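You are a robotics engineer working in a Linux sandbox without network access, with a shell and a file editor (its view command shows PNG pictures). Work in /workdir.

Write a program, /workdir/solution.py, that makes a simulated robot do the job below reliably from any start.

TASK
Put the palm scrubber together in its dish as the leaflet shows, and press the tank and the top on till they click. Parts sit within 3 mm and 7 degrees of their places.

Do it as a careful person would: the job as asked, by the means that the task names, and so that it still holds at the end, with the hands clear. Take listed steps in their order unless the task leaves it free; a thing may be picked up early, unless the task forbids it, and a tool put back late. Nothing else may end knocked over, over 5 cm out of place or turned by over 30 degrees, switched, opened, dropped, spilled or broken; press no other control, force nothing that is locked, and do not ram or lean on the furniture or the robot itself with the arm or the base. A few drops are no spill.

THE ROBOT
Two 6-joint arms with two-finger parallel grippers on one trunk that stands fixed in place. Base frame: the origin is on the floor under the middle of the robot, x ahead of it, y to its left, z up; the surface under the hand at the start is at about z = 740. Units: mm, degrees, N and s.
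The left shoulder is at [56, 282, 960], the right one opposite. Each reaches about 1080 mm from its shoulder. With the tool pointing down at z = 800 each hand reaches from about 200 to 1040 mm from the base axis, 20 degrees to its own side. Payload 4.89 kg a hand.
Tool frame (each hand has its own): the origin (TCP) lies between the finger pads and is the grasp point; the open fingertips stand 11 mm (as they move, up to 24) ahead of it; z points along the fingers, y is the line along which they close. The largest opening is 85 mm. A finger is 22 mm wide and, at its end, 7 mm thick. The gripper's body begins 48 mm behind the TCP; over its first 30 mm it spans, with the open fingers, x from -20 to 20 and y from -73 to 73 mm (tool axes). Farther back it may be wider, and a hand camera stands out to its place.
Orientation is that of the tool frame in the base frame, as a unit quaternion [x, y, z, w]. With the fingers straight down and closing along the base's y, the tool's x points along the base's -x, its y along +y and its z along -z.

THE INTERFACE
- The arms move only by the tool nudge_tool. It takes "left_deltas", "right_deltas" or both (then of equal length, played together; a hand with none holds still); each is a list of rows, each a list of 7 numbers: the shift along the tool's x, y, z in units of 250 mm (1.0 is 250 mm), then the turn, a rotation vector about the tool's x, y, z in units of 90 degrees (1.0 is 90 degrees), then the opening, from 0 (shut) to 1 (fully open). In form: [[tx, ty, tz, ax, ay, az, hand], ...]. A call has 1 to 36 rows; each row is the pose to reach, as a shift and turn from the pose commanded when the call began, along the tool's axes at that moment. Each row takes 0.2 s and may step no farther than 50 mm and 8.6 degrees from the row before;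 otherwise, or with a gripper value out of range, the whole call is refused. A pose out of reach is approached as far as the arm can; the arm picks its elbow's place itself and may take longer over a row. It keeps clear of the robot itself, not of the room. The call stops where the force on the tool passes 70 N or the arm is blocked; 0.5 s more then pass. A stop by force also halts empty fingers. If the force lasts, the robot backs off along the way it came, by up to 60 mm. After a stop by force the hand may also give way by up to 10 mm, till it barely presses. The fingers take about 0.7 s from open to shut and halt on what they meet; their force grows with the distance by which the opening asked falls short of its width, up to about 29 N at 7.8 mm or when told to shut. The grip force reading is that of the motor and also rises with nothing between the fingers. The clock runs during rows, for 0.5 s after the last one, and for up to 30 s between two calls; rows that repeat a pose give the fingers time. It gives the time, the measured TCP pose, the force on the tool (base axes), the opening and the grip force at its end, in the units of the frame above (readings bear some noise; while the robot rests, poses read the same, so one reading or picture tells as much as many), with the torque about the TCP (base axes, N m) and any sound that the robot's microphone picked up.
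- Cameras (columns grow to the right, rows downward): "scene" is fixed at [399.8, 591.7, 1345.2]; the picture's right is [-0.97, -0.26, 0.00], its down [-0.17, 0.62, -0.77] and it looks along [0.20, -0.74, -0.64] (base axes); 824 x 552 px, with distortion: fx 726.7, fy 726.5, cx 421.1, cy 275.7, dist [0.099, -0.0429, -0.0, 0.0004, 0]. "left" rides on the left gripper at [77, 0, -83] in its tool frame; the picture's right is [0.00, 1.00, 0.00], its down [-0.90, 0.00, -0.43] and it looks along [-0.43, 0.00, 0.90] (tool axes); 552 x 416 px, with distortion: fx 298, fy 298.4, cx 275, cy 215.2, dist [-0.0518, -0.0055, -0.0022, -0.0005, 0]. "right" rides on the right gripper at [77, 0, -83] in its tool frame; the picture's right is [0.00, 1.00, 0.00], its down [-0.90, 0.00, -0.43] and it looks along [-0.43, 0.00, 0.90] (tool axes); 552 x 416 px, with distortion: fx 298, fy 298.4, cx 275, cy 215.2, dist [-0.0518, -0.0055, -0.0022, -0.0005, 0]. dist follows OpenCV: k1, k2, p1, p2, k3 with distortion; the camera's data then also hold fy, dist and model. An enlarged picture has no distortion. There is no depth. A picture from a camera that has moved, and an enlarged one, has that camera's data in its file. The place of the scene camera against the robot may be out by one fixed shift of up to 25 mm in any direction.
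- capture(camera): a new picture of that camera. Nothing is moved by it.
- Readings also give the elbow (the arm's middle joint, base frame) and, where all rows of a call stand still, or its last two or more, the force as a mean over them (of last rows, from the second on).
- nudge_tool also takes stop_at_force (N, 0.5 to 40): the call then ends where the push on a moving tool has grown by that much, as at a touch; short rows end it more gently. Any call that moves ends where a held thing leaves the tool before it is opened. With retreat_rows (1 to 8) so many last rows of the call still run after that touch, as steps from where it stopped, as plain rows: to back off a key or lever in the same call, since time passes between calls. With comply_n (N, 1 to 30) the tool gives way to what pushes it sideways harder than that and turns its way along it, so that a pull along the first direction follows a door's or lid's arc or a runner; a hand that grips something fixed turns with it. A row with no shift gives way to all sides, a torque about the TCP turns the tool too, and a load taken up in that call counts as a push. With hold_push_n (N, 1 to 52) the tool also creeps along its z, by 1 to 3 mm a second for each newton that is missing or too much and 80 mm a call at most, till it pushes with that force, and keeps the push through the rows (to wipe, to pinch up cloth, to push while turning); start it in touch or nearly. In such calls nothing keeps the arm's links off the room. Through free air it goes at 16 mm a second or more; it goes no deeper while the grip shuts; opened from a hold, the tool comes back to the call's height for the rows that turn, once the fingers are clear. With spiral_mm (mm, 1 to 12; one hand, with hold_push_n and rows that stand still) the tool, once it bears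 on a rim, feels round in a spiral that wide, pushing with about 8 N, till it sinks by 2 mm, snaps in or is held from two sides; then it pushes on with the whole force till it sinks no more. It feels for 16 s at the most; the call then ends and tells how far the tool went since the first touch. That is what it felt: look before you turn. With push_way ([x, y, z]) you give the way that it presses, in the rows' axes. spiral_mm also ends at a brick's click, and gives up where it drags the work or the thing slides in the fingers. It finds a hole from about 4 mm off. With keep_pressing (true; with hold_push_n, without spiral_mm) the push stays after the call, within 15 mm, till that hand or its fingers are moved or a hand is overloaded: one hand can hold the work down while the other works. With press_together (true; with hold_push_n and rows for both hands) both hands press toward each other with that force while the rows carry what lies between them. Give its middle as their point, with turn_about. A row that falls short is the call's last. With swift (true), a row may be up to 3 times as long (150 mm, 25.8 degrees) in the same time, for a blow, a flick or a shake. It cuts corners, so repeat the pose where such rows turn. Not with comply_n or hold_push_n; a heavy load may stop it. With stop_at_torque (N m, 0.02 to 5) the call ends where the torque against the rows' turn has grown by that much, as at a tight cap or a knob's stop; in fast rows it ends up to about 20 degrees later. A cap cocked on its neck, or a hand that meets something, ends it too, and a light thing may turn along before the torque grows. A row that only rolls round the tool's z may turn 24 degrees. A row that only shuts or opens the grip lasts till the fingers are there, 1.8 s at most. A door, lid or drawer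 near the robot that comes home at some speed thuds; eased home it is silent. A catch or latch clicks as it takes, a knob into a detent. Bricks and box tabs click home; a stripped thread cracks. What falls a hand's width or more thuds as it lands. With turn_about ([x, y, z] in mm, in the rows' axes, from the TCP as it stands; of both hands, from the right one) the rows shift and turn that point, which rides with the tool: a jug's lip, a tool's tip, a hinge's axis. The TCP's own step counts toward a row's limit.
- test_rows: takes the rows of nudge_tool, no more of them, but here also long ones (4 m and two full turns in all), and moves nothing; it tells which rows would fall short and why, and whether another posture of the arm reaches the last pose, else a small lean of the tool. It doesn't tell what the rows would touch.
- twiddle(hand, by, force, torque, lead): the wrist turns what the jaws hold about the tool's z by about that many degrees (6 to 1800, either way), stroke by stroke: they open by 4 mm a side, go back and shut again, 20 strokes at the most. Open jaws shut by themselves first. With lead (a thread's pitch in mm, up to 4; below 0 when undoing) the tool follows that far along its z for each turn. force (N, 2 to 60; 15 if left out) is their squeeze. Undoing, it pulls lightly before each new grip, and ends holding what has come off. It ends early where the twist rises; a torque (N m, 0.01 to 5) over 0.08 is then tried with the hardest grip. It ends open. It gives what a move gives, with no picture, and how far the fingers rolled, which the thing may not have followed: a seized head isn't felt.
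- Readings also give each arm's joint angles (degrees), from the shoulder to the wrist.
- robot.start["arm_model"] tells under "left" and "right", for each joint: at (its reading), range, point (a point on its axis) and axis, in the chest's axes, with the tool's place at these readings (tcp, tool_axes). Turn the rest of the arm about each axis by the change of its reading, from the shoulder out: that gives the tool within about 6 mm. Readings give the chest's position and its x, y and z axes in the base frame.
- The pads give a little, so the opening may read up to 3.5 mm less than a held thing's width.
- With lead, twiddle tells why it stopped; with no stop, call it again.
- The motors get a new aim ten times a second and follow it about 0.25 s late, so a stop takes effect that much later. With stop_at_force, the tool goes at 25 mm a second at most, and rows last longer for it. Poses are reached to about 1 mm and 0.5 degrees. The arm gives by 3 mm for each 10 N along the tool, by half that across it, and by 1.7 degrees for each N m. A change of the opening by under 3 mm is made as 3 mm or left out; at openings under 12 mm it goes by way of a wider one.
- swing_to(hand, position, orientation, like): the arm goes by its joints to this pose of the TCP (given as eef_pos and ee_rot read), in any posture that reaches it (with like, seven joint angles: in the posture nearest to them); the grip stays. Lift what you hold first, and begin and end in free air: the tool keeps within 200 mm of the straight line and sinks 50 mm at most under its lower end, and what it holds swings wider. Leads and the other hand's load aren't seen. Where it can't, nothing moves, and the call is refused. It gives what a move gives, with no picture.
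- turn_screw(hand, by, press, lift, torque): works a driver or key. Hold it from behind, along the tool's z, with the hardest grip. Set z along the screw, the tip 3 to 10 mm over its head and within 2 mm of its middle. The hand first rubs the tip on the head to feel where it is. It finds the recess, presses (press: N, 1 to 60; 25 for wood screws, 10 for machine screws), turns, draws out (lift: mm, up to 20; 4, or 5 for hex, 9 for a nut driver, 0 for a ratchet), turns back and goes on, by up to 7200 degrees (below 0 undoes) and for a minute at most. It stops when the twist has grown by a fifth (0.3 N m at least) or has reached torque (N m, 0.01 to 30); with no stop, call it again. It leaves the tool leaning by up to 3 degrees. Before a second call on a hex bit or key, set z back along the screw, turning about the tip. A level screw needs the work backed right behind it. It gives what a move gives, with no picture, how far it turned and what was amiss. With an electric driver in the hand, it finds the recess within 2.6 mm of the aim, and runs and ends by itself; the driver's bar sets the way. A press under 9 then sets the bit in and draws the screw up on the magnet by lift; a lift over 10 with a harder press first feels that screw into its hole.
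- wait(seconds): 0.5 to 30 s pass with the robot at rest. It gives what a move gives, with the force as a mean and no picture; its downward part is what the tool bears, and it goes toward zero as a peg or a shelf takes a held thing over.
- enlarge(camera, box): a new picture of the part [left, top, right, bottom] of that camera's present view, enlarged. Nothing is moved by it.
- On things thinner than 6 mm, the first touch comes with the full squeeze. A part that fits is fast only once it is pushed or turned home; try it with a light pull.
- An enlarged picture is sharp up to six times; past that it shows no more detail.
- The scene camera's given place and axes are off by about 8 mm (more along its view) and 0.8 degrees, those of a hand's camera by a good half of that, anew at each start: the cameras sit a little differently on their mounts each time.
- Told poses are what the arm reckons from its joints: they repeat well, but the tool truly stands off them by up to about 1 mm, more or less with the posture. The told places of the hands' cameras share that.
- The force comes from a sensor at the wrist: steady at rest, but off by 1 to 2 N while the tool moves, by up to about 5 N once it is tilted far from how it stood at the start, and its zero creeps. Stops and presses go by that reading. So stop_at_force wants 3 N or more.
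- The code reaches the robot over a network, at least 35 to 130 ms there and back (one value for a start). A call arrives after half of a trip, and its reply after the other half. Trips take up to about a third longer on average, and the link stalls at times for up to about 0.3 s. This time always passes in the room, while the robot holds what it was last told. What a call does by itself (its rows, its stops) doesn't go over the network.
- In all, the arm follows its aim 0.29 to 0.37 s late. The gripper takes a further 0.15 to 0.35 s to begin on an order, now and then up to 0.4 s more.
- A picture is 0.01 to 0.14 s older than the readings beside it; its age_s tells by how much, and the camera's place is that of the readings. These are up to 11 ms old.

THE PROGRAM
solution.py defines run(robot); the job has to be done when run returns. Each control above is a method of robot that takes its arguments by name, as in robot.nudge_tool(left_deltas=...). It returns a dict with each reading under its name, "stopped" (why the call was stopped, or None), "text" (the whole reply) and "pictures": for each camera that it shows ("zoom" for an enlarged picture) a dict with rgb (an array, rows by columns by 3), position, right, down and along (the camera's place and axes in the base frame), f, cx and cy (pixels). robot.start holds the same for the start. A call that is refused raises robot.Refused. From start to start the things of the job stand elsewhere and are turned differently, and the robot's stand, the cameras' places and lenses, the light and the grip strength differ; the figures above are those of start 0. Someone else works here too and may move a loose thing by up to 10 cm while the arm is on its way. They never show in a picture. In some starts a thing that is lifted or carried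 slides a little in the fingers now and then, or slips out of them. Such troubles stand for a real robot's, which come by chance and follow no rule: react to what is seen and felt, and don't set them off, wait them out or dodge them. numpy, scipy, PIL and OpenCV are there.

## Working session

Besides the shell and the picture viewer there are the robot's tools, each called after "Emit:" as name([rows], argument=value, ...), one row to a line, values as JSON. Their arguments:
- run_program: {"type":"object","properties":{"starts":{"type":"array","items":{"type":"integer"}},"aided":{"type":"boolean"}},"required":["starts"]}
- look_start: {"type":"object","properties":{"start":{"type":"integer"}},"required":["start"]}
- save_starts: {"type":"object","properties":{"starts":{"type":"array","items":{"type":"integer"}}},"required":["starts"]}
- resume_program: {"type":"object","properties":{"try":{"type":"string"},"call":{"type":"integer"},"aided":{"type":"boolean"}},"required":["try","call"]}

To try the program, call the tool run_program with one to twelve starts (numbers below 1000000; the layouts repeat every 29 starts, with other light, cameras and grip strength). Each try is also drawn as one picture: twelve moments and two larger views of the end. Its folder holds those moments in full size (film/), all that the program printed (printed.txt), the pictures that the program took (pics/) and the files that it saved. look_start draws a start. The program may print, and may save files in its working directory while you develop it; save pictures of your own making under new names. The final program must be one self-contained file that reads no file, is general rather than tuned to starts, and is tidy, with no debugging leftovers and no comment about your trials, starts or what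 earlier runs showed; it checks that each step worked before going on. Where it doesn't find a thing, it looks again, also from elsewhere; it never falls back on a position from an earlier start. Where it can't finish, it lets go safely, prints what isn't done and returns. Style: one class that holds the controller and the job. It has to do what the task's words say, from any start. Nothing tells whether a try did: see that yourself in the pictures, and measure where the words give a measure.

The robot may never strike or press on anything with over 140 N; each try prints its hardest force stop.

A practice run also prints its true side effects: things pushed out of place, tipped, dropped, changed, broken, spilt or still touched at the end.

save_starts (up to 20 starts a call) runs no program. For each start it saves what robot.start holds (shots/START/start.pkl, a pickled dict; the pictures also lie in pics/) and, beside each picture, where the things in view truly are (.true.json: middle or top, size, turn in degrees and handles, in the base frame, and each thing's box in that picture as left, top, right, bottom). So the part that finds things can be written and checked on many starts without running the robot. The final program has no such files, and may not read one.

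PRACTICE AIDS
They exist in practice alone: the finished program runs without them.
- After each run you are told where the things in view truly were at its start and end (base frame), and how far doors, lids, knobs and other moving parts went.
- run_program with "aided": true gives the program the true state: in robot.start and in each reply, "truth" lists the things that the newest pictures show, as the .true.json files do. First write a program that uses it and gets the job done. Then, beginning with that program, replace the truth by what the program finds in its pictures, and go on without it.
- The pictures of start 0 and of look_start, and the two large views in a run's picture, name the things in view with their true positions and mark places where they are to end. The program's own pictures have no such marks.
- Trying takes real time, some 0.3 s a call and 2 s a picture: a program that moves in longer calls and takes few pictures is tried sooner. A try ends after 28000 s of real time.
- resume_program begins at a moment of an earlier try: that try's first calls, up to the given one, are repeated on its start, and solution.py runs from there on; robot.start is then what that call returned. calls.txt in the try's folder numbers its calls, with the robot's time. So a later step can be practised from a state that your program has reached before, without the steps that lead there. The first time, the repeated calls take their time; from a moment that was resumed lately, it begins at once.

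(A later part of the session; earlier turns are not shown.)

```bash
cd /workdir && sed -n 195,280p src/e_job.py
```

```text
                if misfits.max() < 4:
                    self.mounts[self.hand] = mount
                    return
                del sightings[np.argmax(misfits)]
            break
        raise Setback("the hand's camera could not be calibrated")

    def view_from_above(self, point):
        tool = Tool(np.array([point[0] - 38, point[1], 1118.0]), DOWN)
        while not in_reach(self.hand, tool):
            tool = shifted(tool, 10 * unit([450, 430 * SIDE[self.hand], 1118] - tool.place))
        if self.table:
            self.travel(tool, None if self.load else 85)
        else:
            self.move(tool, 45)
        height, width = self.robot.start["pictures"][self.hand]["rgb"].shape[:2]
        return mosaic([self.picture(np.array([u, v, u + 0.335, v + 0.335]) * [width, height, width, height])
                       for v, u in product((0.315, 0.0), (0.3325, 0.015, 0.65))])

    def find_work(self):
        """Finds the board, first roughly in the scene camera's picture, then from above."""
        height, width = self.robot.start["pictures"]["scene"]["rgb"].shape[:2]
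        for self.hand in SIDE:
            self.park()
        scene = picture_view(self.robot.enlarge(camera="scene", box=[0, 0, width, height])["pictures"]["zoom"])
        rough = find_board(scene)[0]
        for point in (rough, (650, 0), (650, 180), (650, -180), (800, 0), (500, 0)):
            hand = "left" if point[1] > 0 else "right"
            if hand != self.hand:
                self.park()
                self.hand = hand
            self.table = find_table(self.view_from_above(point))
            if self.table:
                return
        raise Setback("the board is not to be seen")

    def survey(self, wanted):
        """Looks over the whole table, from more places if need be, and notes where the loose parts lie."""
        for shift in ((0, 0, 0), (-40, 90, 0), (-40, -90, 0), (70, 0, 0)):
            view = self.view_from_above(self.table.board + shift)
            self.table = find_table(view) or self.table
            likely, found = likeness(view, self.table), {}
            for name in sorted(("dish", "top", "seal", "head", "tank", "valve", "spring"),
                               key=lambda n: n != "dish" and n in wanted):
                if name in self.stack[1:] or name == self.load:
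                    continue
                riders = self.stack[1:] if name == "dish" else ()
                pose = find_part(view, self.table, likely[name], name, found, self.poses.get(name), riders)
                if pose:
                    self.note(name, pose, rough=True)
                    found.update({n: self.poses[n] for n in (name, *riders)})
            if set(wanted) <= set(found):
                return
        raise Setback("not to be seen: " + ", ".join(sorted(set(wanted) - set(found))))

    def note(self, name, pose, rough=False):
        """Notes a part's pose. If its ends look alike, the top is the end that was up before it toppled."""
        if name == "dish":
            if not (rough and "head" in self.stack and np.linalg.norm(pose.foot - self.poses["dish"].foot) < 6):
                self.place_stack(pose)
            return
        if name in REVERSIBLE:
            centre, before = middle(name, pose), self.poses.get(name)
            top = UP
            if abs(pose.axis[2]) < 0.3:
                unmoved = before and abs(before.axis @ pose.axis) > 0.8 and np.linalg.norm(middle(name, before) - centre) < 40
                outward = (centre - self.table.board) @ self.table.axes / [*BOARD_HALF, np.inf]
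                top = before.axis if unmoved else self.table.axes @ outward ** 5
            pose = about_middle(name, centre, pose.axis if pose.axis @ top >= 0 else -pose.axis)
        self.poses[name] = pose

    def place_stack(self, dish):
        self.poses["dish"] = dish
        self.poses.update({name: self.seat(name) for name in self.stack})

    def seat(self, name, base="dish"):
        foot, axis = self.poses[base]
        return Pose(foot + axis * (SEAT[name] - SEAT[base]), axis)

    def inspect(self, name):
        """Measures a part closely where it is thought to be, and the dish if it is on it. Tells whether it is there."""
        centre = middle(name, self.poses[name])
        dish = self.poses["dish"]
        on_dish = np.linalg.norm((centre - dish.foot)[:2]) < 25
        views = self.stereo((centre + dish.foot) / 2, 68) if on_dish else self.stereo(centre, RADIUS[name] * 1.3 + 22)
        if on_dish:
```

```bash
cd /workdir && cat src/b_geom.py src/c_survey.py
```

```text
RADIUS = {name: max(r for r, _ in section) for name, section in SECTION.items()}
HEIGHT = {name: max(z for _, z in section) for name, section in SECTION.items()}


# ---------------------------------------------------------------- geometry

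def unit(v):
    v = np.asarray(v, float)
    return v / np.maximum(np.linalg.norm(v, axis=-1, keepdims=True), 1e-12)


def angle(a, b):
    return float(np.degrees(np.arccos(np.clip(unit(a) @ unit(b), -1, 1))))


def turn(axis, degrees):
    return Rotation.from_rotvec(unit(axis) * np.radians(degrees)).as_matrix()


def swing(a, b):
    """The least rotation that takes direction a to direction b."""
    axis = np.cross(a, b)
    return turn(axis if np.linalg.norm(axis) > 1e-9 else frame(a)[:, 0], angle(a, b))


def heading(degrees):
    return np.array([np.cos(np.radians(degrees)), np.sin(np.radians(degrees)), 0.0])


def frame(z, toward=(0.8, 0.36, 0.48)):
    """Axes (as columns) with the given z, and x as near to `toward` as can be."""
    y = unit(np.cross(z, toward))
    return np.column_stack([np.cross(y, z), y, z])


def middle(name, pose):
    return pose.foot + pose.axis * HEIGHT[name] / 2


def about_middle(name, centre, axis):
    return Pose(np.asarray(centre, float) - axis * HEIGHT[name] / 2, axis)


def depth_below_middle(name, axis):
    r, z = np.array(SECTION[name]).T
    return float(np.max(r * np.hypot(axis[0], axis[1]) - (z - HEIGHT[name] / 2) * axis[2]))


@lru_cache(None)
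def section_distance(name):
    """Signed distance to the section, on a 0.2 mm grid that reaches 20 mm beyond it."""
    solid = np.zeros((int(HEIGHT[name] * 5) + 200, int(RADIUS[name] * 5) + 100), np.uint8)
    cv2.fillPoly(solid, [np.round((np.array(SECTION[name]) + [0, 20]) * 5).astype(np.int32)], 1)
    return (cv2.distanceTransform(1 - solid, cv2.DIST_L2, 5) - cv2.distanceTransform(solid, cv2.DIST_L2, 5) + solid) / 5


def part_distance(name, pose, points):
    """Signed distance of points to a part; right up to 20 mm, and at least 20 beyond."""
    grid = section_distance(name)
    offset = points - pose.foot
    z = offset @ pose.axis
    r = np.sqrt(np.maximum(np.einsum("...i,...i", offset, offset) - z * z, 0))
    return grid[np.clip(z * 5 + 100.5, 0, grid.shape[0] - 1).astype(int),
                np.minimum(r * 5 + 0.5, grid.shape[1] - 1).astype(int)]


def tip_ahead(opening):
    """How far the fingertips stand ahead of the TCP; they swing on 57 mm links."""
    return 57 * np.sqrt(1 - (opening / 114 - 0.094) ** 2) - 32.3


def outline(name, pose, eye, spacing):
    """Points on the lines that a part shows from `eye`, and the lines' directions there."""
    section = np.array(SECTION[name], float)
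    run = np.roll(section, -1, 0) - section
    normal = unit(run[:, ::-1] * [1, -1])
    axes = frame(pose.axis, eye - pose.foot + 1e-6)
    ex, _, ez = (eye - pose.foot) @ axes
    points, tangents = [], []
    for i, (r, z) in enumerate(section):
        before, after = normal[i - 1], normal[i]
        if r > 0:
            a = np.linspace(0, 2 * np.pi, max(12, int(2 * np.pi * r / spacing)), endpoint=False)
            faces = [n[0] * (ex * np.cos(a) - r) + n[1] * (ez - z) > 0 for n in (before, after)]
            convex = before[0] * after[1] - before[1] * after[0] > 0
            a = a[(faces[0] ^ faces[1]) & convex | faces[0] & faces[1] & (i in CREASES[name])]
            points.append(np.column_stack([r * np.cos(a), r * np.sin(a), np.full(len(a), z)]))
            tangents.append(np.column_stack([-np.sin(a), np.cos(a), 0 * a]))
        count = int(np.linalg.norm(run[i]) / spacing)
        cos = (after[0] * r - after[1] * (ez - z)) / (after[0] * ex) if after[0] > 0.01 else 2
        if count and abs(cos) < 1:
            on = section[i] + run[i] * (np.arange(count)[:, None] + 0.5) / count
            for sin in (np.sqrt(1 - cos * cos), -np.sqrt(1 - cos * cos)):
                points.append(np.column_stack([on[:, 0] * cos, on[:, 0] * sin, on[:, 1]]))
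                tangents.append(np.tile(unit([run[i, 0] * cos, run[i, 0] * sin, run[i, 1]]), (count, 1)))
    points, tangents = np.vstack(points) @ axes.T + pose.foot, np.vstack(tangents) @ axes.T
    seen = ~behind_part(name, pose, points, eye)
    return points[seen], tangents[seen]


def behind_part(name, pose, points, eye):
    steps = np.concatenate([[0.6, 1.2], np.arange(2, 12, 1.0), np.arange(12, 100, 2.5)])
    rays = points[:, None] + unit(eye - points)[:, None] * steps[:, None]
    return part_distance(name, pose, rays).min(1) < -0.15


# ---------------------------------------------------------------- pictures

def mounted(told, mount):
    """A camera's true place and axes (as rows), from the told ones and its shift and turn on the mount."""
    eye, axes = told
    return eye + mount[:3] @ axes, Rotation.from_rotvec(mount[3:]).as_matrix().T @ axes


def make_view(rgb, eye, axes, f, centre, told=None, tool=None, opening=None):
    rgb = rgb.astype(np.float32)
    smooth = blur(rgb, 1.0)
    gradient = [cv2.Sobel(smooth, -1, 1, 0) / 8, cv2.Sobel(smooth, -1, 0, 1) / 8]
    return View(rgb, gradient, eye, axes, f, np.array(centre, float), told, tool, opening)


def picture_view(picture, mount=np.zeros(6), tool=None, opening=None):
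    """The view of a picture that has no distortion."""
    axes = Rotation.from_matrix([picture[k] for k in ("right", "down", "along")]).as_matrix()
    told = np.array(picture["position"], float), axes
    return make_view(picture["rgb"], *mounted(told, mount), picture["f"], (picture["cx"], picture["cy"]),
                     told, tool, opening)


def project(view, points):
    local = (points - view.eye) @ view.axes.T
    return local[..., :2] / np.maximum(local[..., 2:], 1.0) * view.f + view.centre


def on_level(view, pixels, z):
    """Where the rays through pixels meet the level z."""
    flat = (np.asarray(pixels, float) - view.centre) / view.f
    rays = np.concatenate([flat, np.ones(flat.shape[:-1] + (1,))], -1) @ view.axes
    return view.eye + rays * (z - view.eye[2]) / rays[..., 2:]


def pixels_per_mm(view, point):
    return view.f / ((point - view.eye) @ view.axes[2])


def sample(image, pixels, border=cv2.BORDER_REPLICATE):
    """Values of an image at an array (rows by columns by 2) of pixel places."""
    return cv2.remap(image, pixels.astype(np.float32), None, cv2.INTER_LINEAR, borderMode=border)


def blur(image, sigma):
    return cv2.GaussianBlur(image, (0, 0), sigma)


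def disc(radius):
    size = 2 * max(1, int(round(radius))) + 1
    return cv2.getStructuringElement(cv2.MORPH_ELLIPSE, (size, size))


def ramp(value, low, high):
    return np.clip((value - low) / (high - low), 0, 1)


def in_sight(view, points):
    """Which points lie inside the picture and are not behind the fingers."""
    pixels = project(view, points)
    seen = np.all((pixels > 3) & (pixels < np.array(view.rgb.shape[1::-1]) - 4), -1)
    if view.tool is None:
        return seen
    place, axes = view.tool
    eye = (view.eye - place) @ axes
    rays = (points - view.eye) @ axes + 1e-9
    half, tip = view.opening / 2, tip_ahead(view.opening)
    boxes = [([-12, half - 0.8, tip - 40], [12, half + 9, tip + 1]),
             ([-8, half + 7, tip - 40], [8, half + 15, tip - 2]),
             ([-21, half + 1, -90], [21, half + 60, tip - 36])]
    for (low, high), side in product(boxes, ([1, 1, 1], [1, -1, 1])):
        a, b = (np.multiply(low, side) - eye) / rays, (np.multiply(high, side) - eye) / rays
        enter, leave = np.minimum(a, b).max(-1), np.maximum(a, b).min(-1)
        seen &= ~((enter < leave) & (enter < 1) & (leave > 0))
    return seen


def visible_outline(name, pose, view, spacing, others=()):
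    """The outline's points, their pixels, and the normals to the outline in the picture."""
    points, tangents = outline(name, pose, view.eye, spacing)
    seen = in_sight(view, points)
    for other, other_pose in others:
        seen &= ~behind_part(other, other_pose, points, view.eye)
    if name == "head" and pose.axis @ unit(view.eye - pose.foot) > 0.4:
        seen &= (points - pose.foot) @ pose.axis > BRISTLES - 0.1
    points, tangents = points[seen], tangents[seen]
    pixels = project(view, points)
    along = unit(project(view, points + 0.05 * tangents) - pixels)
    return points, pixels, along[:, ::-1] * [1, -1]


def redness(view):
    """A view in which only the edges of red things are left."""
    return view._replace(gradient=[np.dstack([g[..., 0] - g[..., 1], g[..., 0] - g[..., 2]]) for g in view.gradient])


def match_edges(name, pose, view, reach, others=()):
    """Looks across the outline for edges within `reach` mm.

    Gives the outline's points, the directions across it, how far the edge lies that way, and its strength (0 to 1).
    """
    points, pixels, normals = visible_outline(name, pose, view, RADIUS[name] / 22, others)
    if len(points) == 0:
        return points, points, np.zeros(0), np.zeros(0)
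    local = (points - view.eye) @ view.axes.T
    across = np.column_stack([normals, -np.sum(normals * local[:, :2], 1) / local[:, 2]]) @ view.axes
    scale = np.linalg.norm(across, axis=1) * view.f / local[:, 2]
    span = int(np.ceil(max(reach * np.median(scale), 2)))
    steps = np.arange(-span - 1, span + 2)
    places = pixels[:, None] + normals[:, None] * steps[:, None]
    gx, gy = (sample(g, places) for g in view.gradient)
    nx, ny = normals[:, 0, None, None], normals[:, 1, None, None]
    cross, along = np.linalg.norm(gx * nx + gy * ny, axis=2), np.linalg.norm(gy * nx - gx * ny, axis=2)
    low, mid, high = cross[:, :-2], cross[:, 1:-1], cross[:, 2:]
    clear = np.maximum(mid - 1.5 * along[:, 1:-1] - 1.0, 0)
    strength = clear / (clear + 3.0) * ((mid >= low) & (mid > high))
    best = np.argmax(strength * np.exp(-0.7 * (steps[1:-1] / span) ** 2), 1)
    low, mid, high, strength = (v[np.arange(len(best)), best] for v in (low, mid, high, strength))
    offset = steps[1:-1][best] + np.clip(0.5 * (high - low) / np.maximum(2 * mid - low - high, 1e-6), -0.5, 0.5)
    return points, unit(across), offset / scale, strength


def pose_terms(name, pose, points, across):
    """How far points move across the outline for a shift of the part (3) and a tilt about its middle (2)."""
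    return np.column_stack([across, np.cross(points - middle(name, pose), across) @ frame(pose.axis)[:, :2]])


def stepped(name, pose, step):
    axis = Rotation.from_rotvec(frame(pose.axis)[:, :2] @ step[3:5]).apply(pose.axis)
    return about_middle(name, middle(name, pose) + step[:3], axis)


def robust_step(terms, offsets, strength, scale, prior_terms, prior_offsets):
    """Least squares that lets go of edges which disagree by much more than `scale`."""
    step = np.zeros(terms.shape[1])
    for width in scale * np.array([4, 2, 1.5, 1, 1, 1]):
        weight = strength / (1 + ((offsets - terms @ step) / width) ** 2) ** 2 / 0.3 ** 2
        step = np.linalg.solve((terms.T * weight) @ terms + prior_terms.T @ prior_terms,
                               (terms.T * weight) @ offsets + prior_terms.T @ prior_offsets)
    return step


def fit(name, pose, views, others=(), prior=None):
    """Fits a part's pose to the edges in some views. Gives the pose and its support.

    A prior is (pose, axes, spread of the middle along these axes in mm, spread of the tilt about them in degrees).
    """
    for reach in (min(3, RADIUS[name] / 5), min(2, RADIUS[name] / 6), 1.2, 0.7, 0.4, 0.4):
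        points, across, offsets, strength = (
            np.concatenate(v) for v in zip(*(match_edges(name, pose, view, reach, others) for view in views)))
        prior_terms, prior_offsets = np.diag([0.3, 0.3, 0.3, 4, 4]), np.zeros(5)
        if prior:
            wanted, axes, shift, tilt = prior
            spread = np.concatenate([shift, np.radians(tilt)])
            terms = np.block([[axes.T, np.zeros((3, 2))], [np.zeros((3, 3)), axes.T @ frame(pose.axis)[:, :2]]])
            gap = np.concatenate([(middle(name, wanted) - middle(name, pose)) @ axes,
                                  np.cross(pose.axis, wanted.axis) @ axes])
            prior_terms = np.vstack([prior_terms, terms / spread[:, None]])
            prior_offsets = np.concatenate([prior_offsets, gap / spread])
        pose = stepped(name, pose, robust_step(pose_terms(name, pose, points, across), offsets, strength,
                                               0.15 + reach / 5, prior_terms, prior_offsets))
    return pose, np.mean([support(name, pose, view, others) for view in views])


def support(name, pose, view, others=()):
    """The share of a part's outline that has an edge on it."""
    _, _, offsets, strength = match_edges(name, pose, view, 0.5, others)
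    return float(np.sum(ramp(strength, 0, 0.4) * ramp(np.abs(offsets), 0.6, 0.25)) / max(len(offsets), 50))


def directions(step, most=180):
    """Directions about `step` degrees apart, from straight up to `most` degrees away from it."""
    found = []
    for tilt in np.radians(np.arange(0, most + 1, step)):
        count = max(1, round(360 * np.sin(tilt) / step))
        found += [UP * np.cos(tilt) + heading(360 * k / count) * np.sin(tilt) for k in range(count)]
    return found


def edge_field(view, sigma):
    """Thin edges as blurred vectors at twice their angle, so that opposite contrasts agree."""
    gx, gy = view.gradient
    field = np.dstack([np.sum(gx * gx - gy * gy, 2), np.sum(2 * gx * gy, 2)])
    size = np.sqrt(np.linalg.norm(field, axis=2)) + 1e-3
    ridge = np.maximum(size - blur(size, 2.0) - 0.3, 0)
    return blur(field * (ridge / (size + 4) / size ** 2)[..., None], sigma)


def slide(name, poses, view, reach, others=()):
    """Slides each pose across the view, by up to `reach` mm, to where it meets most edges. Gives scores and middles."""
    scale = pixels_per_mm(view, middle(name, poses[0]))
    grain = max(0.35 + RADIUS[name] / 40, reach / 20)
    field = edge_field(view, max(grain * scale, 1.0))
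    count = int(reach / grain)
    shifts = grain * np.array([s for s in product(range(-count, count + 1), repeat=2) if np.hypot(*s) <= count + 0.5])
    scores, middles = np.zeros(len(poses)), np.array([middle(name, pose) for pose in poses])
    for i, pose in enumerate(poses):
        _, pixels, normals = visible_outline(name, pose, view, RADIUS[name] / 9, others)
        if len(pixels) > 8:
            nx, ny = normals.T
            met = sample(field, pixels[None] + scale * shifts[:, None], cv2.BORDER_CONSTANT)
            score = np.einsum("spk,kp->s", met, [nx * nx - ny * ny, 2 * nx * ny]) / (len(pixels) + 40)
            scores[i] = score.max()
            middles[i] += shifts[np.argmax(score)] @ view.axes[:2]
    return scores, middles


def search(name, poses, views, reach, others=(), prior=None):
    """The best fit that starts within `reach` mm of one of some rough poses, and its support.

    Upside down a part shows few lines, which are easily met by chance, so such a fit counts for less.
    """
    def fitted(start):
        pose, met = fit(name, start, views, others, prior)
        return pose, met - 0.12 * (pose.axis[2] < -0.5 and name not in REVERSIBLE)

    best, share = fitted(poses[0])
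    for _ in range(2):
        scores, middles = zip(*(slide(name, poses, view, reach, others) for view in views))
        ranked = np.argsort(-sum(scores))
        upright = [i for i in ranked if poses[i].axis[2] > 0.8]
        for i in dict.fromkeys([0, *upright[:3], *ranked[:5]]):
            rays = [unit(m[i] - view.eye) for m, view in zip(middles, views)]
            across = [np.eye(3) - 0.998 * np.outer(ray, ray) for ray in rays]
            centre = np.linalg.solve(sum(across), sum(a @ m[i] for a, m in zip(across, middles)))
            pose, met = fitted(about_middle(name, centre, poses[i].axis))
            if met > share + 0.015:
                best, share = pose, met
        if share > 0.85:
            break
        poses, reach = [about_middle(name, middle(name, best), frame(best.axis) @ d) for d in directions(6, 12)], 5
    return best, share


def calibration(name, views, poses):
    """The shift and turn of a hand camera on its mount that make its sightings of a part agree, and their misfits."""
    seen = [(view.axes @ (middle(name, pose) - view.eye), view.axes @ pose.axis) for view, pose in zip(views, poses)]

    def misfits(x):
        rows = []
        for view, (centre, axis) in zip(views, seen):
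            eye, axes = mounted(view.told, x[:6])
            shift = (axes @ (x[6:9] - eye) - centre * (1 + x[11])) @ frame(unit(centre))
            tilt = np.degrees(axes @ unit([x[9], x[10], 1]) - axis)[:2]
            rows.append(np.concatenate([shift / [0.15, 0.15, 0.4], tilt / 0.4]))
        return np.array(rows)

    def with_priors(x, level):
        rest = [] if level is None else [(x[8] - depth_below_middle(name, unit([x[9], x[10], 1])) - level) / 0.2]
        return np.concatenate([misfits(x).ravel(), x[:3] / 5, x[3:6] / 0.01, x[11:] / 0.01, rest])

    best = np.concatenate([np.zeros(6), middle(name, poses[0]), poses[0].axis[:2], [0]])
    best = least_squares(with_priors, best, x_scale="jac", args=[None]).x
    bottom = best[8] - depth_below_middle(name, unit([best[9], best[10], 1]))
    best = least_squares(with_priors, best, x_scale="jac", args=[MAT_Z if bottom < MAT_Z + 6 else BOARD_Z]).x
    return best[:6], np.abs(misfits(best)).max(1)


# ---------------------------------------------------------------- the table seen from above

def mosaic(views):
    """One view straight down, put together from views that share their eye."""
    axes, f, centre, size = np.array([[0.0, 1, 0], [1, 0, 0], [0, 0, -1]]), 900.0, (680, 180), (1360, 840)
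    above = views[0]._replace(axes=axes, f=f, centre=np.array(centre))
    points = on_level(above, np.dstack(np.meshgrid(*map(np.arange, size))), BOARD_Z)
    rgb, covered = np.zeros(points.shape), np.zeros(points.shape[:2], bool)
    for view in views:
        tile, seen = sample(view.rgb, project(view, points)), in_sight(view._replace(tool=None), points)
        shared = seen & covered
        exposure = np.median((rgb[shared] + 1) / (tile[shared] + 1), 0) if shared.any() else 1
        rgb[seen & ~covered] = tile[seen & ~covered] * exposure
        covered |= seen
    return make_view(rgb, above.eye, axes, f, centre)


def tones(rgb):
    """The logarithms of green over red, of green over blue, and of green."""
    red, green, blue = np.moveaxis(np.log(rgb + 8), -1, 0)
    return np.stack([green - red, green - blue, green])


def mat_like(rgb):
    over_red, over_blue, light = tones(blur(rgb, 1.0))
    return (ramp(over_red + over_blue, 0.15, 0.27) * ramp(over_red, -0.04, 0.0)
            * ramp(over_red - over_blue, 0.15, 0.05) * ramp(light, 3.6, 4.0))


def grid(xs, ys):
    return np.stack(np.meshgrid(xs, ys, [0.0], indexing="ij"), -1)[:, :, 0]


def find_board(view):
    """The middle and axes of the grey board on the green mat, and how clearly it shows (0 to 1)."""
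    green = mat_like(view.rgb)
    along_x, along_y = np.linspace(-1, 1, 20), np.linspace(-1, 1, 40)
    rim = np.vstack([*grid([-1, 1], along_y), *grid(along_x, [-1, 1])]) * [*BOARD_HALF, 0]
    out = np.vstack([*grid([-1, 1], 0 * along_y), *grid(0 * along_x, [-1, 1])])

    def contrast(centres, yaw, band):
        outside, inside = (
            sample(green, project(view, centres[:, None] + (rim + side * out) @ turn(UP, yaw).T), cv2.BORDER_CONSTANT)
            for side in (band, -band))
        return np.mean(outside - inside, 1)

    centre, yaw = np.array([650.0, 0.0, BOARD_Z]), 0.0
    for count, step, turns in ((40, 8.0, 8), (5, 2.5, 4), (4, 0.8, 3)):
        span = np.arange(-count, count + 1) * step
        centres = centre + grid(span, span).reshape(-1, 3)
        yaws = yaw + np.arange(-turns, turns + 1) * step * 0.35
        scores = np.array([contrast(centres, a, step) + contrast(centres, a, 2 * step) for a in yaws]) / 2
        i, k = np.unravel_index(np.argmax(scores), scores.shape)
        centre, yaw = centres[k], yaws[i]
    return centre, turn(UP, yaw), float(contrast(centre[None], yaw, 6.0)[0])


def find_table(view):
    """The board, the mat's edges and the foot line of the leaflet, or None."""
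    board, axes, clearness = find_board(view)
    if clearness < 0.35:
        return None
    green = mat_like(view.rgb)
    under = np.array([*board[:2], MAT_Z])
    xs, ys = np.arange(-260, -99, 2.0), np.arange(-320, 321, 2.0)
    on_mat = sample(green, project(view, under + grid(xs, ys)), cv2.BORDER_CONSTANT)
    across, ahead = np.cumsum(on_mat[-30:].mean(0) - 0.3), np.cumsum(on_mat.mean(1) - 0.2)
    mat = under[[0, 1, 1]] + [xs[np.argmin(ahead)], ys[np.argmin(across[ys < 0])], ys[ys > 0][np.argmax(across[ys > 0])]]
    xs, lines = np.arange(90, 260, 1.0), []
    for yaw in np.arange(-15, 15.1, 0.5):
        points = under + grid(xs, np.arange(-160, 161, 4.0)) @ turn(UP, yaw).T
        share = sample(green, project(view, points), cv2.BORDER_CONSTANT).mean(1)
        fall = np.convolve(share, [-1, -1, -1, 0, 1, 1, 1], "valid")
        lines.append((fall.max(), xs[3 + np.argmax(fall)], yaw))
    _, distance, yaw = max(lines)
    return Table(board, axes, *mat, under + heading(yaw) * distance, -heading(yaw))


def likeness(view, table):
    """For each part, a picture of how much its surroundings have that part's colour or grain."""
    tone = tones(blur(view.rgb, 1.0))
    spots = table.board + grid(np.arange(-80, 81, 8.0), np.arange(-180, 181, 8.0)) @ table.axes.T
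    grey = np.median(tones(sample(view.rgb, project(view, spots))), (1, 2), keepdims=True)
    over_red, over_blue, light = (tone - grey).astype(np.float32)
    scale = pixels_per_mm(view, table.board)
    pale = ramp(light, 0.1, 0.3) * ramp(over_red, 0.1, 0.05)
    cream = pale * ramp(over_blue - over_red, 0.09, 0.17)
    teal = ramp(over_red - over_blue, 0.05, 0.15)
    dark = ramp(light, -0.6, -0.9) * ramp(np.abs(over_red), 0.5, 0.3)
    grain = ramp(np.abs(light - cv2.medianBlur(cv2.medianBlur(blur(light, 1.5), 5), 5)), 0.03, 0.12)
    maps = {"dish": cream, "head": pale - cream, "tank": pale - cream + teal * ramp(over_red, 0.7, 0.5),
            "top": ramp(over_red, 0.5, 0.75), "seal": dark, "valve": ramp(over_red, -0.5, -0.9), "spring": grain}
    found = {}
    for name, image in maps.items():
        kernel = disc(RADIUS[name] * scale).astype(np.float32)
        found[name] = blur(cv2.filter2D(image, -1, kernel / kernel.sum()), 2 * scale)
    return found


def candidates(view, table, likely, name, taken):
    """Up to five places on the mat, away from the parts already `taken`, that look like a part; and how much so."""
    pixels = np.dstack(np.meshgrid(*(np.arange(0, n, 2) for n in view.rgb.shape[1::-1])))
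    peaks = ((likely > 0.08) & (likely >= cv2.dilate(likely, disc(4)) - 0.004))[::2, ::2]
    places = on_level(view, pixels[peaks], BOARD_Z - 4 + HEIGHT[name] / 2)
    inside = np.min([places[:, 0] - table.near, places[:, 1] - table.right, table.left - places[:, 1]], 0)
    score = likely[::2, ::2][peaks] * (0.5 + 0.5 * ramp(inside, 0, 15))
    score *= (inside > -10) & ((places - table.leaflet) @ table.facing > RADIUS[name] * 0.6)
    for other, pose in taken.items():
        sight = np.linalg.norm(np.cross(unit(places - view.eye), middle(other, pose) - view.eye), axis=1)
        score *= sight > RADIUS[other] + 3
    for _ in range(5):
        if score.any():
            place = places[np.argmax(score)]
            yield place, score.max()
            score *= np.linalg.norm(places - place, axis=1) > RADIUS[name]


def find_part(view, table, likely, name, taken, before, riders=()):
    """A part's pose in a view from above, or None. It is preferred where it was `before`; `riders` sit on it."""
    best = -1, None
    for place, score in candidates(view, table, likely, name, taken):
        guesses = [about_middle(name, place, axis) for axis in stances(name)]
        hiding = [(rider, Pose(guesses[0].foot + UP * SEAT[rider], UP)) for rider in riders]
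        pose, share = search(name, guesses, [crop(view, place, RADIUS[name] * 2.2 + 5)], 3 + RADIUS[name] / 2, hiding,
                             (guesses[0], np.eye(3), [50, 50, 4], [1e3] * 3))
        trace("find", name, place, score, share)
        stayed = before is not None and np.linalg.norm(middle(name, pose) - middle(name, before)) < 20
        rank = share + min(score, 0.4) + 0.15 * stayed
        if share > SURE[name] * 0.7 and rank > best[0]:
            best = rank, pose
    return best[1]


def crop(view, point, half):
    """The part of a view within `half` mm of a point."""
    size = int(2 * half * pixels_per_mm(view, point))
    corner = np.round(project(view, point)) - size // 2
    rgb = sample(view.rgb, corner + np.dstack(np.meshgrid(range(size), range(size))))
    return make_view(rgb, view.eye, view.axes, view.f, view.centre - corner)


def stances(name):
    """Axes to try for a part that may stand, lean or lie any way."""
    return directions(18, 90 if name in REVERSIBLE else 36 if name == "dish" else 180)
```

```bash
cd /workdir && cat src/d_plan.py dev/z_dev.py dev/ed.py; for r in 017_start6 017_start16 017_start0 017_start15; do echo == $r; ./lg $r 'load seal|grip seal|SETBACK'; done
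```

```text
# ---------------------------------------------------------------- the arm and its room

def arm_plane(hand, place, way):
    """For a tool at `place` that points `way`: the arm's root, its wrist, and the normal of the plane it bends in."""
    root = np.array([60.0, 420.0 * SIDE[hand], 960.0])
    wrist = place - 242 * way
    x, y, _ = wrist - root
    bearing = np.arctan2(y, x) + SIDE[hand] * np.arcsin(133 / max(np.hypot(x, y), 133))
    return root, wrist, heading(np.degrees(bearing) + 90)


def unrolled(hand, place, way):
    """The tool's axes with the last joint in the middle of its range."""
    return frame(way, np.cross(arm_plane(hand, place, way)[2], way))


def roll(hand, tool):
    x, y, _ = tool.axes[:, 0] @ unrolled(hand, tool.place, tool.axes[:, 2])
    return float(np.degrees(np.arctan2(y, x)))


def wrist_joints(hand, tool):
    """The arm's root and its three wrist joints, from the forearm out."""
    root, wrist, normal = arm_plane(hand, tool.place, tool.axes[:, 2])
    bend = wrist + 100 * unit(np.cross(normal, tool.axes[:, 2]))
    return np.array([root, bend + 133 * SIDE[hand] * normal, bend, wrist])


def in_reach(hand, tool, spare=0):
    root, forearm_end = wrist_joints(hand, tool)[:2]
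    return 200 < np.linalg.norm(forearm_end - root) < 805 - spare and abs(roll(hand, tool)) < 171


def path(hand, start, end, step):
    """Tool poses along a straight line, at most `step` mm and 7 degrees apart, that keep the last joint in range."""
    ways, rolls = (start.axes[:, 2], end.axes[:, 2]), (roll(hand, start), roll(hand, end))
    count = int(np.linalg.norm(end.place - start.place) / step) + 1
    while True:
        tools = []
        for t in np.arange(1, count + 1) / count:
            place, way = start.place + t * (end.place - start.place), unit(ways[0] + t * (ways[1] - ways[0]))
            tools.append(Tool(place, turn(way, rolls[0] + t * (rolls[1] - rolls[0])) @ unrolled(hand, place, way)))
        widest = max(np.linalg.norm(turn_between(a, b)) for a, b in zip([start] + tools, tools))
        if widest <= 7:
            return tools
        count = int(count * widest / 7) + 1


def turn_between(start, end):
    """The rotation vector, in degrees and in the first tool pose's axes, that leads to the second."""
    return np.degrees(Rotation.from_matrix(start.axes.T @ end.axes).as_rotvec())


def shifted(tool, shift):
    return Tool(tool.place + shift, tool.axes)


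def to_tool(tool, pose):
    return Pose((pose.foot - tool.place) @ tool.axes, pose.axis @ tool.axes)


def from_tool(tool, pose):
    return Pose(tool.place + tool.axes @ pose.foot, tool.axes @ pose.axis)


@lru_cache(None)
def hand_balls(opening):
    """Balls (x, y, z, radius in the tool frame) that stand for the fingers, the gripper's body and the camera."""
    half, tip = opening / 2, tip_ahead(opening)
    finger = [(x, half + y, tip - z, 0) for x, y, z in product((-11, -5.5, 0, 5.5, 11), (0, 7.5), (0, 8, 16, 30))]
    finger += [(0, half + 7, tip - z, 8) for z in (11, 20, 29)]
    finger += [(0, half + 10, tip - 50, 19), (0, half / 2 + 32, -62, 22)]
    body = [(0, 0, -75, 30), (-33, 0, -85, 20), (0, 0, -112, 46), (0, 0, -150, 46), (0, 0, -195, 48), (0, 0, -280, 50)]
    camera = [(84, 0, -97, 23), (58, 0, -115, 14)]
    return np.vstack([finger, np.multiply(finger, [1, -1, 1, 1]), body, camera])


def beyond(*gaps):
    """The signed distance to a box-like solid, from the distances beyond each of its faces."""
    gaps = np.array(gaps)
    return np.linalg.norm(np.maximum(gaps, 0), axis=0) + np.minimum(gaps.max(0), 0)


def board_margin(table, points):
    """How far inside the board's edge points lie."""
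    return np.min(BOARD_HALF - np.abs((points - table.board) @ table.axes)[..., :2], -1)


def over_ground(table, points):
    return np.minimum(points[:, 2] - MAT_Z, beyond(-board_margin(table, points), points[:, 2] - BOARD_Z))


def off_things(table, parts, points):
    """Distance of points to the parts, the leaflet and whatever stands beside the mat."""
    y, height = points[:, 1], points[:, 2] - MAT_Z
    face = unit(table.facing + UP * np.tan(np.radians(LEAFLET_LEAN)))
    gaps = [beyond((points - table.leaflet) @ face - 3, height - LEAFLET_HEIGHT),
            beyond(np.minimum(y - table.right + 8, table.left + 4 - y), height - CLUTTER_HEIGHT)]
    for name, pose in parts:
        offset = points - middle(name, pose)
        gaps.append(beyond(np.linalg.norm(np.cross(offset, pose.axis), axis=1) - RADIUS[name],
                           np.abs(offset @ pose.axis) - HEIGHT[name] / 2))
    return np.min(gaps, 0)


def clearance(hand, tool, opening, table, parts):
    """The least room between the hand and the ground, and between the hand and the things on it."""
    balls = hand_balls(round(opening))
    centres = np.vstack([tool.place + balls[:, :3] @ tool.axes.T, wrist_joints(hand, tool)[1:]])
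    radii = np.append(balls[:, 3], [60] * 3)
    return np.min(over_ground(table, centres) - radii), np.min(off_things(table, parts, centres) - radii)


def lowest(name, pose):
    return middle(name, pose)[2] - depth_below_middle(name, pose.axis)


def highest(name, pose):
    return middle(name, pose)[2] + depth_below_middle(name, -pose.axis)


def grips(name, purpose):
    """Poses in the tool frame in which to hold a part, to "mount" it, to "stand" it up or to "lay" it down.

    Each comes from the angle between tool and part, and from where the fingertips' lower corner lies:
    how far above the part's foot and how far beside its axis.
    """
    deep = min(RADIUS[name] - 1.8, 12)
    low, waist = GRIP_HEIGHT[name], WAIST[name]
    shapes = {"mount": [(25, low, 4.2)] if name == "seal" else [(0, low, 11), (12, low, 7), (24, low, 5)],
              "stand": [(a, max(2, waist - 10), 22 * np.cos(np.radians(a)) - deep) for a in (40, 50)],
              "lay": [(90, waist - 11, -deep), (135, waist - 2, -14)]}[purpose]
    held = []
    for (pitch, height, beside), side, y in product(shapes, (1, -1), (-20.6, 20.6) if name == "seal" else (0,)):
        axis, outward = (turn([0, side, 0], pitch) @ v for v in (-UP, [side, 0, 0]))
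        corner = np.array([11 * side, y, tip_ahead(GRIP_WIDTH[name])])
        held.append(Pose(corner - axis * height - outward * beside, axis))
    return held


def best_tool(hand, held, pose, opening, table, parts):
    """The cost and the tool pose of the easiest way to have a part, held so, at `pose`; the pose is None if none."""
    best = np.inf, None
    for spin in range(0, 360, 15):
        axes = turn(pose.axis, spin) @ frame(pose.axis, (0, 1, 0.001)) @ frame(held.axis, (0, 1, 0)).T
        tool = Tool(pose.foot - axes @ held.foot, axes)
        lean = angle(axes[:, 2], -UP)
        approach = [shifted(tool, -axes[:, 2] * back) for back in (0, 20, 45)]
        if lean > 60 or not all(in_reach(hand, t) for t in (tool, shifted(approach[-1], UP * 80))):
            continue
        ground, room = np.min([clearance(hand, t, opening, table, parts) for t in approach], 0)
        cost = abs(roll(hand, tool)) / 50 + lean / 20 - min(room, 12) - min(ground, 1)
        if ground > -0.5 and room > 0.5 and cost < best[0]:
            best = cost, tool
    return best


def grasps(hand, name, pose, purpose, table, parts):
    """The ways to take a part for some purpose, the best first."""
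    found = []
    for held, (spare, penalty) in product(grips(name, purpose), ((14, 0), (7, 4))):
        opening = GRIP_WIDTH[name] + spare - 3 * (name == "seal")
        cost, tool = best_tool(hand, held, pose, opening, table, parts)
        if tool:
            found.append((cost + penalty + angle(held.axis, -UP) / 4 * (purpose == "mount"), Grasp(tool, held, opening)))
    return [grasp for _, grasp in sorted(found, key=lambda f: f[0])]


def stopover(hand, name, held, near, table, parts):
    """A tool pose that sets a held part on a free spot of the board: upright if the grip allows, else on its side."""
    upright = angle(held.axis, -UP) < 65
    spots = table.board + grid(np.arange(-75, 76, 15.0), np.arange(-165, 166, 15.0)).reshape(-1, 3) @ table.axes.T
    free = off_things(table, parts, spots + UP * 3) - RADIUS[name] * (1 if upright else 1.5)
    margin = board_margin(table, spots) - RADIUS[name]
    cost = np.linalg.norm(spots - near, axis=1) / 10 - np.minimum(free, 45) - np.minimum(margin, 30)
    for i in np.argsort(cost):
        if free[i] < 8 or margin[i] < 3:
            continue
        for axis in [UP] if upright else [heading(a) for a in (180, 150, 210, 120, 240, 90, 270)]:
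            pose = about_middle(name, spots[i] + UP * depth_below_middle(name, axis), axis)
            ease, tool = best_tool(hand, held, pose, GRIP_WIDTH[name] + 14, table, parts)
            if ease < -3 and grasps(hand, name, pose, "mount" if upright else "stand", table, parts):
                return tool
    return None


# ======== development only
import pickle, traceback
np.set_printoptions(precision=2, suppress=True, linewidth=200)
_MOST = 4; _out = open("out.txt", "w"); _T = {}; _S = []; _now = [0, 0]
def trace(*a):
    def f(x):
        if isinstance(x, (float, np.floating)): return "%.2f" % x
        if isinstance(x, tuple): return "(" + " ".join(map(f, x)) + ")"
        return str(x)
    if a[0] == "SETBACK":
        _now.append(1)
        if len(_now) > 2 + _MOST: _out.write("ABORT %s\n" % (a,)); raise KeyError("abort")
    _out.write("%5.0f c%d s%d " % (_now[0], _now[1], len(_S) - 1) + " ".join(map(f, a)) + "\n"); _out.flush()
def error(name, pose):
    t = [t for k, t in _T.items() if k.endswith(name)]
    if not t: return "at %s tilt %.1f" % (middle(name, pose).round(1), angle(pose.axis, UP))
    return "ERR %s tilt %.1f/%d at %s" % ((middle(name, pose) - t[0]["centre"]).round(1), angle(pose.axis, UP), t[0]["tilt"], t[0]["centre"])
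class _Robot:
    def __init__(s, r): s.r = r; s.start = r.start; s.Refused = r.Refused
    def __getattr__(s, k):
        def call(**kw):
            r = getattr(s.r, k)(**kw); _now[1] += 1
            _now[0] = r.get("t", _now[0])
            _T.update({t["name"]: t for t in r.get("truth", [])})
            odd = [l[:150] for l in r["text"].split("\n") if "heard" in l or "short" in l or "commanded" in l and "force on the tool chan" not in l]
            if odd: trace("   >", odd)
            return r
        return call
_search, _fit, _depth = search, fit, [0]
def _pack(v): return dict(v._asdict(), rgb=cv2.imencode(".png", np.clip(v.rgb, 0, 255).astype(np.uint8))[1], gradient=None, tool=v.tool and tuple(v.tool))
def _plain(x): return [_plain(y) for y in x] if isinstance(x, (list, tuple)) else x
def search(name, poses, views, reach, others=(), prior=None):
    _depth[0] += 1; r = _search(name, poses, views, reach, others, prior); _depth[0] -= 1
    _S.append(dict(name=name, poses=_plain(poses), views=[_pack(v) for v in views], reach=reach, others=_plain(others), prior=_plain(prior), result=_plain(r), T=dict(_T)))
    return r
def fit(name, pose, views, others=(), prior=None):
    r = _fit(name, pose, views, others, prior)
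    if not _depth[0]: _S.append(dict(name=name, poses=_plain([pose]), views=[_pack(v) for v in views], reach=0, others=_plain(others), prior=_plain(prior), result=_plain(r), T=dict(_T)))
    return r
_find_table = find_table
def find_table(view):
    t = _find_table(view)
    _S.append(dict(name="table", views=[_pack(view)], result=_plain(t), T=dict(_T))); trace("table", t and (t.board, t.near, t.right, t.left, t.leaflet))
    return t
def run(robot):
    try: ScrubberJob(_Robot(robot)).run()
    except Exception: trace(traceback.format_exc()); print(traceback.format_exc()[-600:])
    pickle.dump(_S, open("fits.pkl", "wb"))
def sub(f,a,b,n=1):
    p='/workdir/src/'+{'a':'a_head','b':'b_geom','c':'c_survey','d':'d_plan','e':'e_job'}[f]+'.py'; s=open(p).read()
    assert s.count(a)>=1, 'missing: '+a
    assert n==0 or s.count(a)==n, 'count %d: '%s.count(a)+a
    open(p,'w').write(s.replace(a,b))
def span(f,a,b,new):
    p='/workdir/src/'+{'a':'a_head','b':'b_geom','c':'c_survey','d':'d_plan','e':'e_job'}[f]+'.py'; s=open(p).read()
    i=s.index(a); j=s.index(b,i+1) if b else len(s)
    open(p,'w').write(s[:i]+new+s[j:])
== 017_start6
 194 c132 s86 grip seal 6.80 [-0.36 -0.18 0.51] [-1.6 -0.3 -0.7]
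 197 c136 s89 load seal 0.94 [ 4.18 0.92 -0.17] 1.32 ERR [ 0.5 0.3 -0.5] tilt 1.5/1 at [560, 7, 839] loose 0.97 [ 4.85 0.69 -1.27] 1.02
 197 c136 s89 SETBACK seal it has slid in the fingers
 204 c140 s91 load seal 0.98 [-0.12 -0.17 0. ] 0.12 ERR [-0.8 0.3 0.3] tilt 0.3/1 at [565, -86, 781] loose 0.98 [-0.13 -0.17 0.03] 0.16
 223 c155 s94 grip seal 6.50 [-0.18 0.04 -0.13] [ 1.4 -0.4 2. ]
 226 c159 s97 load seal 0.97 [-2.91 -0.44 -0.18] 0.08 ERR [ 0. 0.2 -0.5] tilt 0.3/0 at [566, 3, 840] loose 0.98 [-2.41 -0.16 -1.14] 0.24
 226 c159 s97 SETBACK seal it has slid in the fingers
 233 c163 s99 load seal 1.00 [ 0.27 -0.04 -0.06] 0.06 ERR [-1. 0.7 -0.3] tilt 0.1/1 at [610, 109, 781] loose 1.00 [ 0.57 0.13 -0.61] 0.11
 249 c175 s101 SETBACK seal it has moved
 286 c198 s125 grip seal 6.80 [-0.13 -0.14 0.25] [1.4 0.2 1. ]
 289 c202 s128 load seal 1.00 [-1.01 -0.32 -0.13] 0.17 ERR [-0.2 0.4 -0.2] tilt 0.2/2 at [565, 4, 840] loose 1.00 [-0.69 -0.09 -0.72] 1.38
== 017_start16
 123 c74 s76 SETBACK valve it has moved
 228 c140 s117 grip seal 6.70 [-0.53 0.3 0.24] [ 0.9 1.6 -0.1]
 232 c144 s120 load seal 0.93 [ 2.94 1.76 -0.14] 0.53 ERR [ 1.8 0.3 -0.3] tilt 0.6/1 at [605, 32, 840] loose 0.96 [ 3.55 1.35 -1.39] 0.26
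 232 c144 s120 SETBACK seal it has slid in the fingers
 240 c148 s122 load seal 0.96 [0.15 0.05 0.11] 0.42 ERR [0.7 0.6 0.5] tilt 0.3/0 at [643, -40, 780] loose 0.95 [0.07 0.09 0.27] 0.41
 260 c163 s125 grip seal 6.40 [ 0.06 -0.44 0.04] [0.1 1.4 0.1]
 264 c167 s128 load seal 0.97 [ 1.21 1.09 -0.12] 0.68 ERR [0.4 0.8 0.7] tilt 0.4/1 at [608, 30, 839] loose 0.97 [ 1.44 0.96 -0.56] 0.61
== 017_start0
 178 c112 s88 grip seal 6.30 [0.22 0.14 0.12] [ 1.1 -0.3 1.3]
 182 c116 s91 load seal 0.92 [ 0.37 0.48 -0.13] 0.36 ERR [ 2.8 -0.8 1. ] tilt 0.1/1 at [611, 40, 840] loose 0.98 [ 0.95 0.01 -1.3 ] 0.38
== 017_start15
 164 c102 s82 grip seal 6.50 [-0.33 0.5 -0.3 ] [-0.4 1.3 0.5]
 169 c106 s85 load seal 0.93 [-4.71 -0.97 -0.24] 0.14 ERR [-0.2 -0.4 -2. ] tilt 0.2/3 at [689, 12, 839] loose 1.00 [-3.91 -0.49 -1.66] 2.68
 169 c106 s85 SETBACK seal it has slid in the fingers
 176 c110 s87 load seal 1.00 [0.1 0.27 0.04] 0.03 ERR [0. 0.6 0. ] tilt 0.2/1 at [673, 144, 781] loose 1.00 [-0.01 0.23 0.26] 0.19
 198 c125 s90 grip seal 6.80 [ 0.47 -0.2 0.21] [-1.5 -1.2 0.4]
 202 c129 s93 load seal 1.00 [-1.56 0.5 -0.12] 0.03 ERR [ 0.1 0.2 -1.1] tilt 0.0/0 at [682, 3, 840] loose 0.98 [-1.26 0.43 -0.74] 0.89
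```

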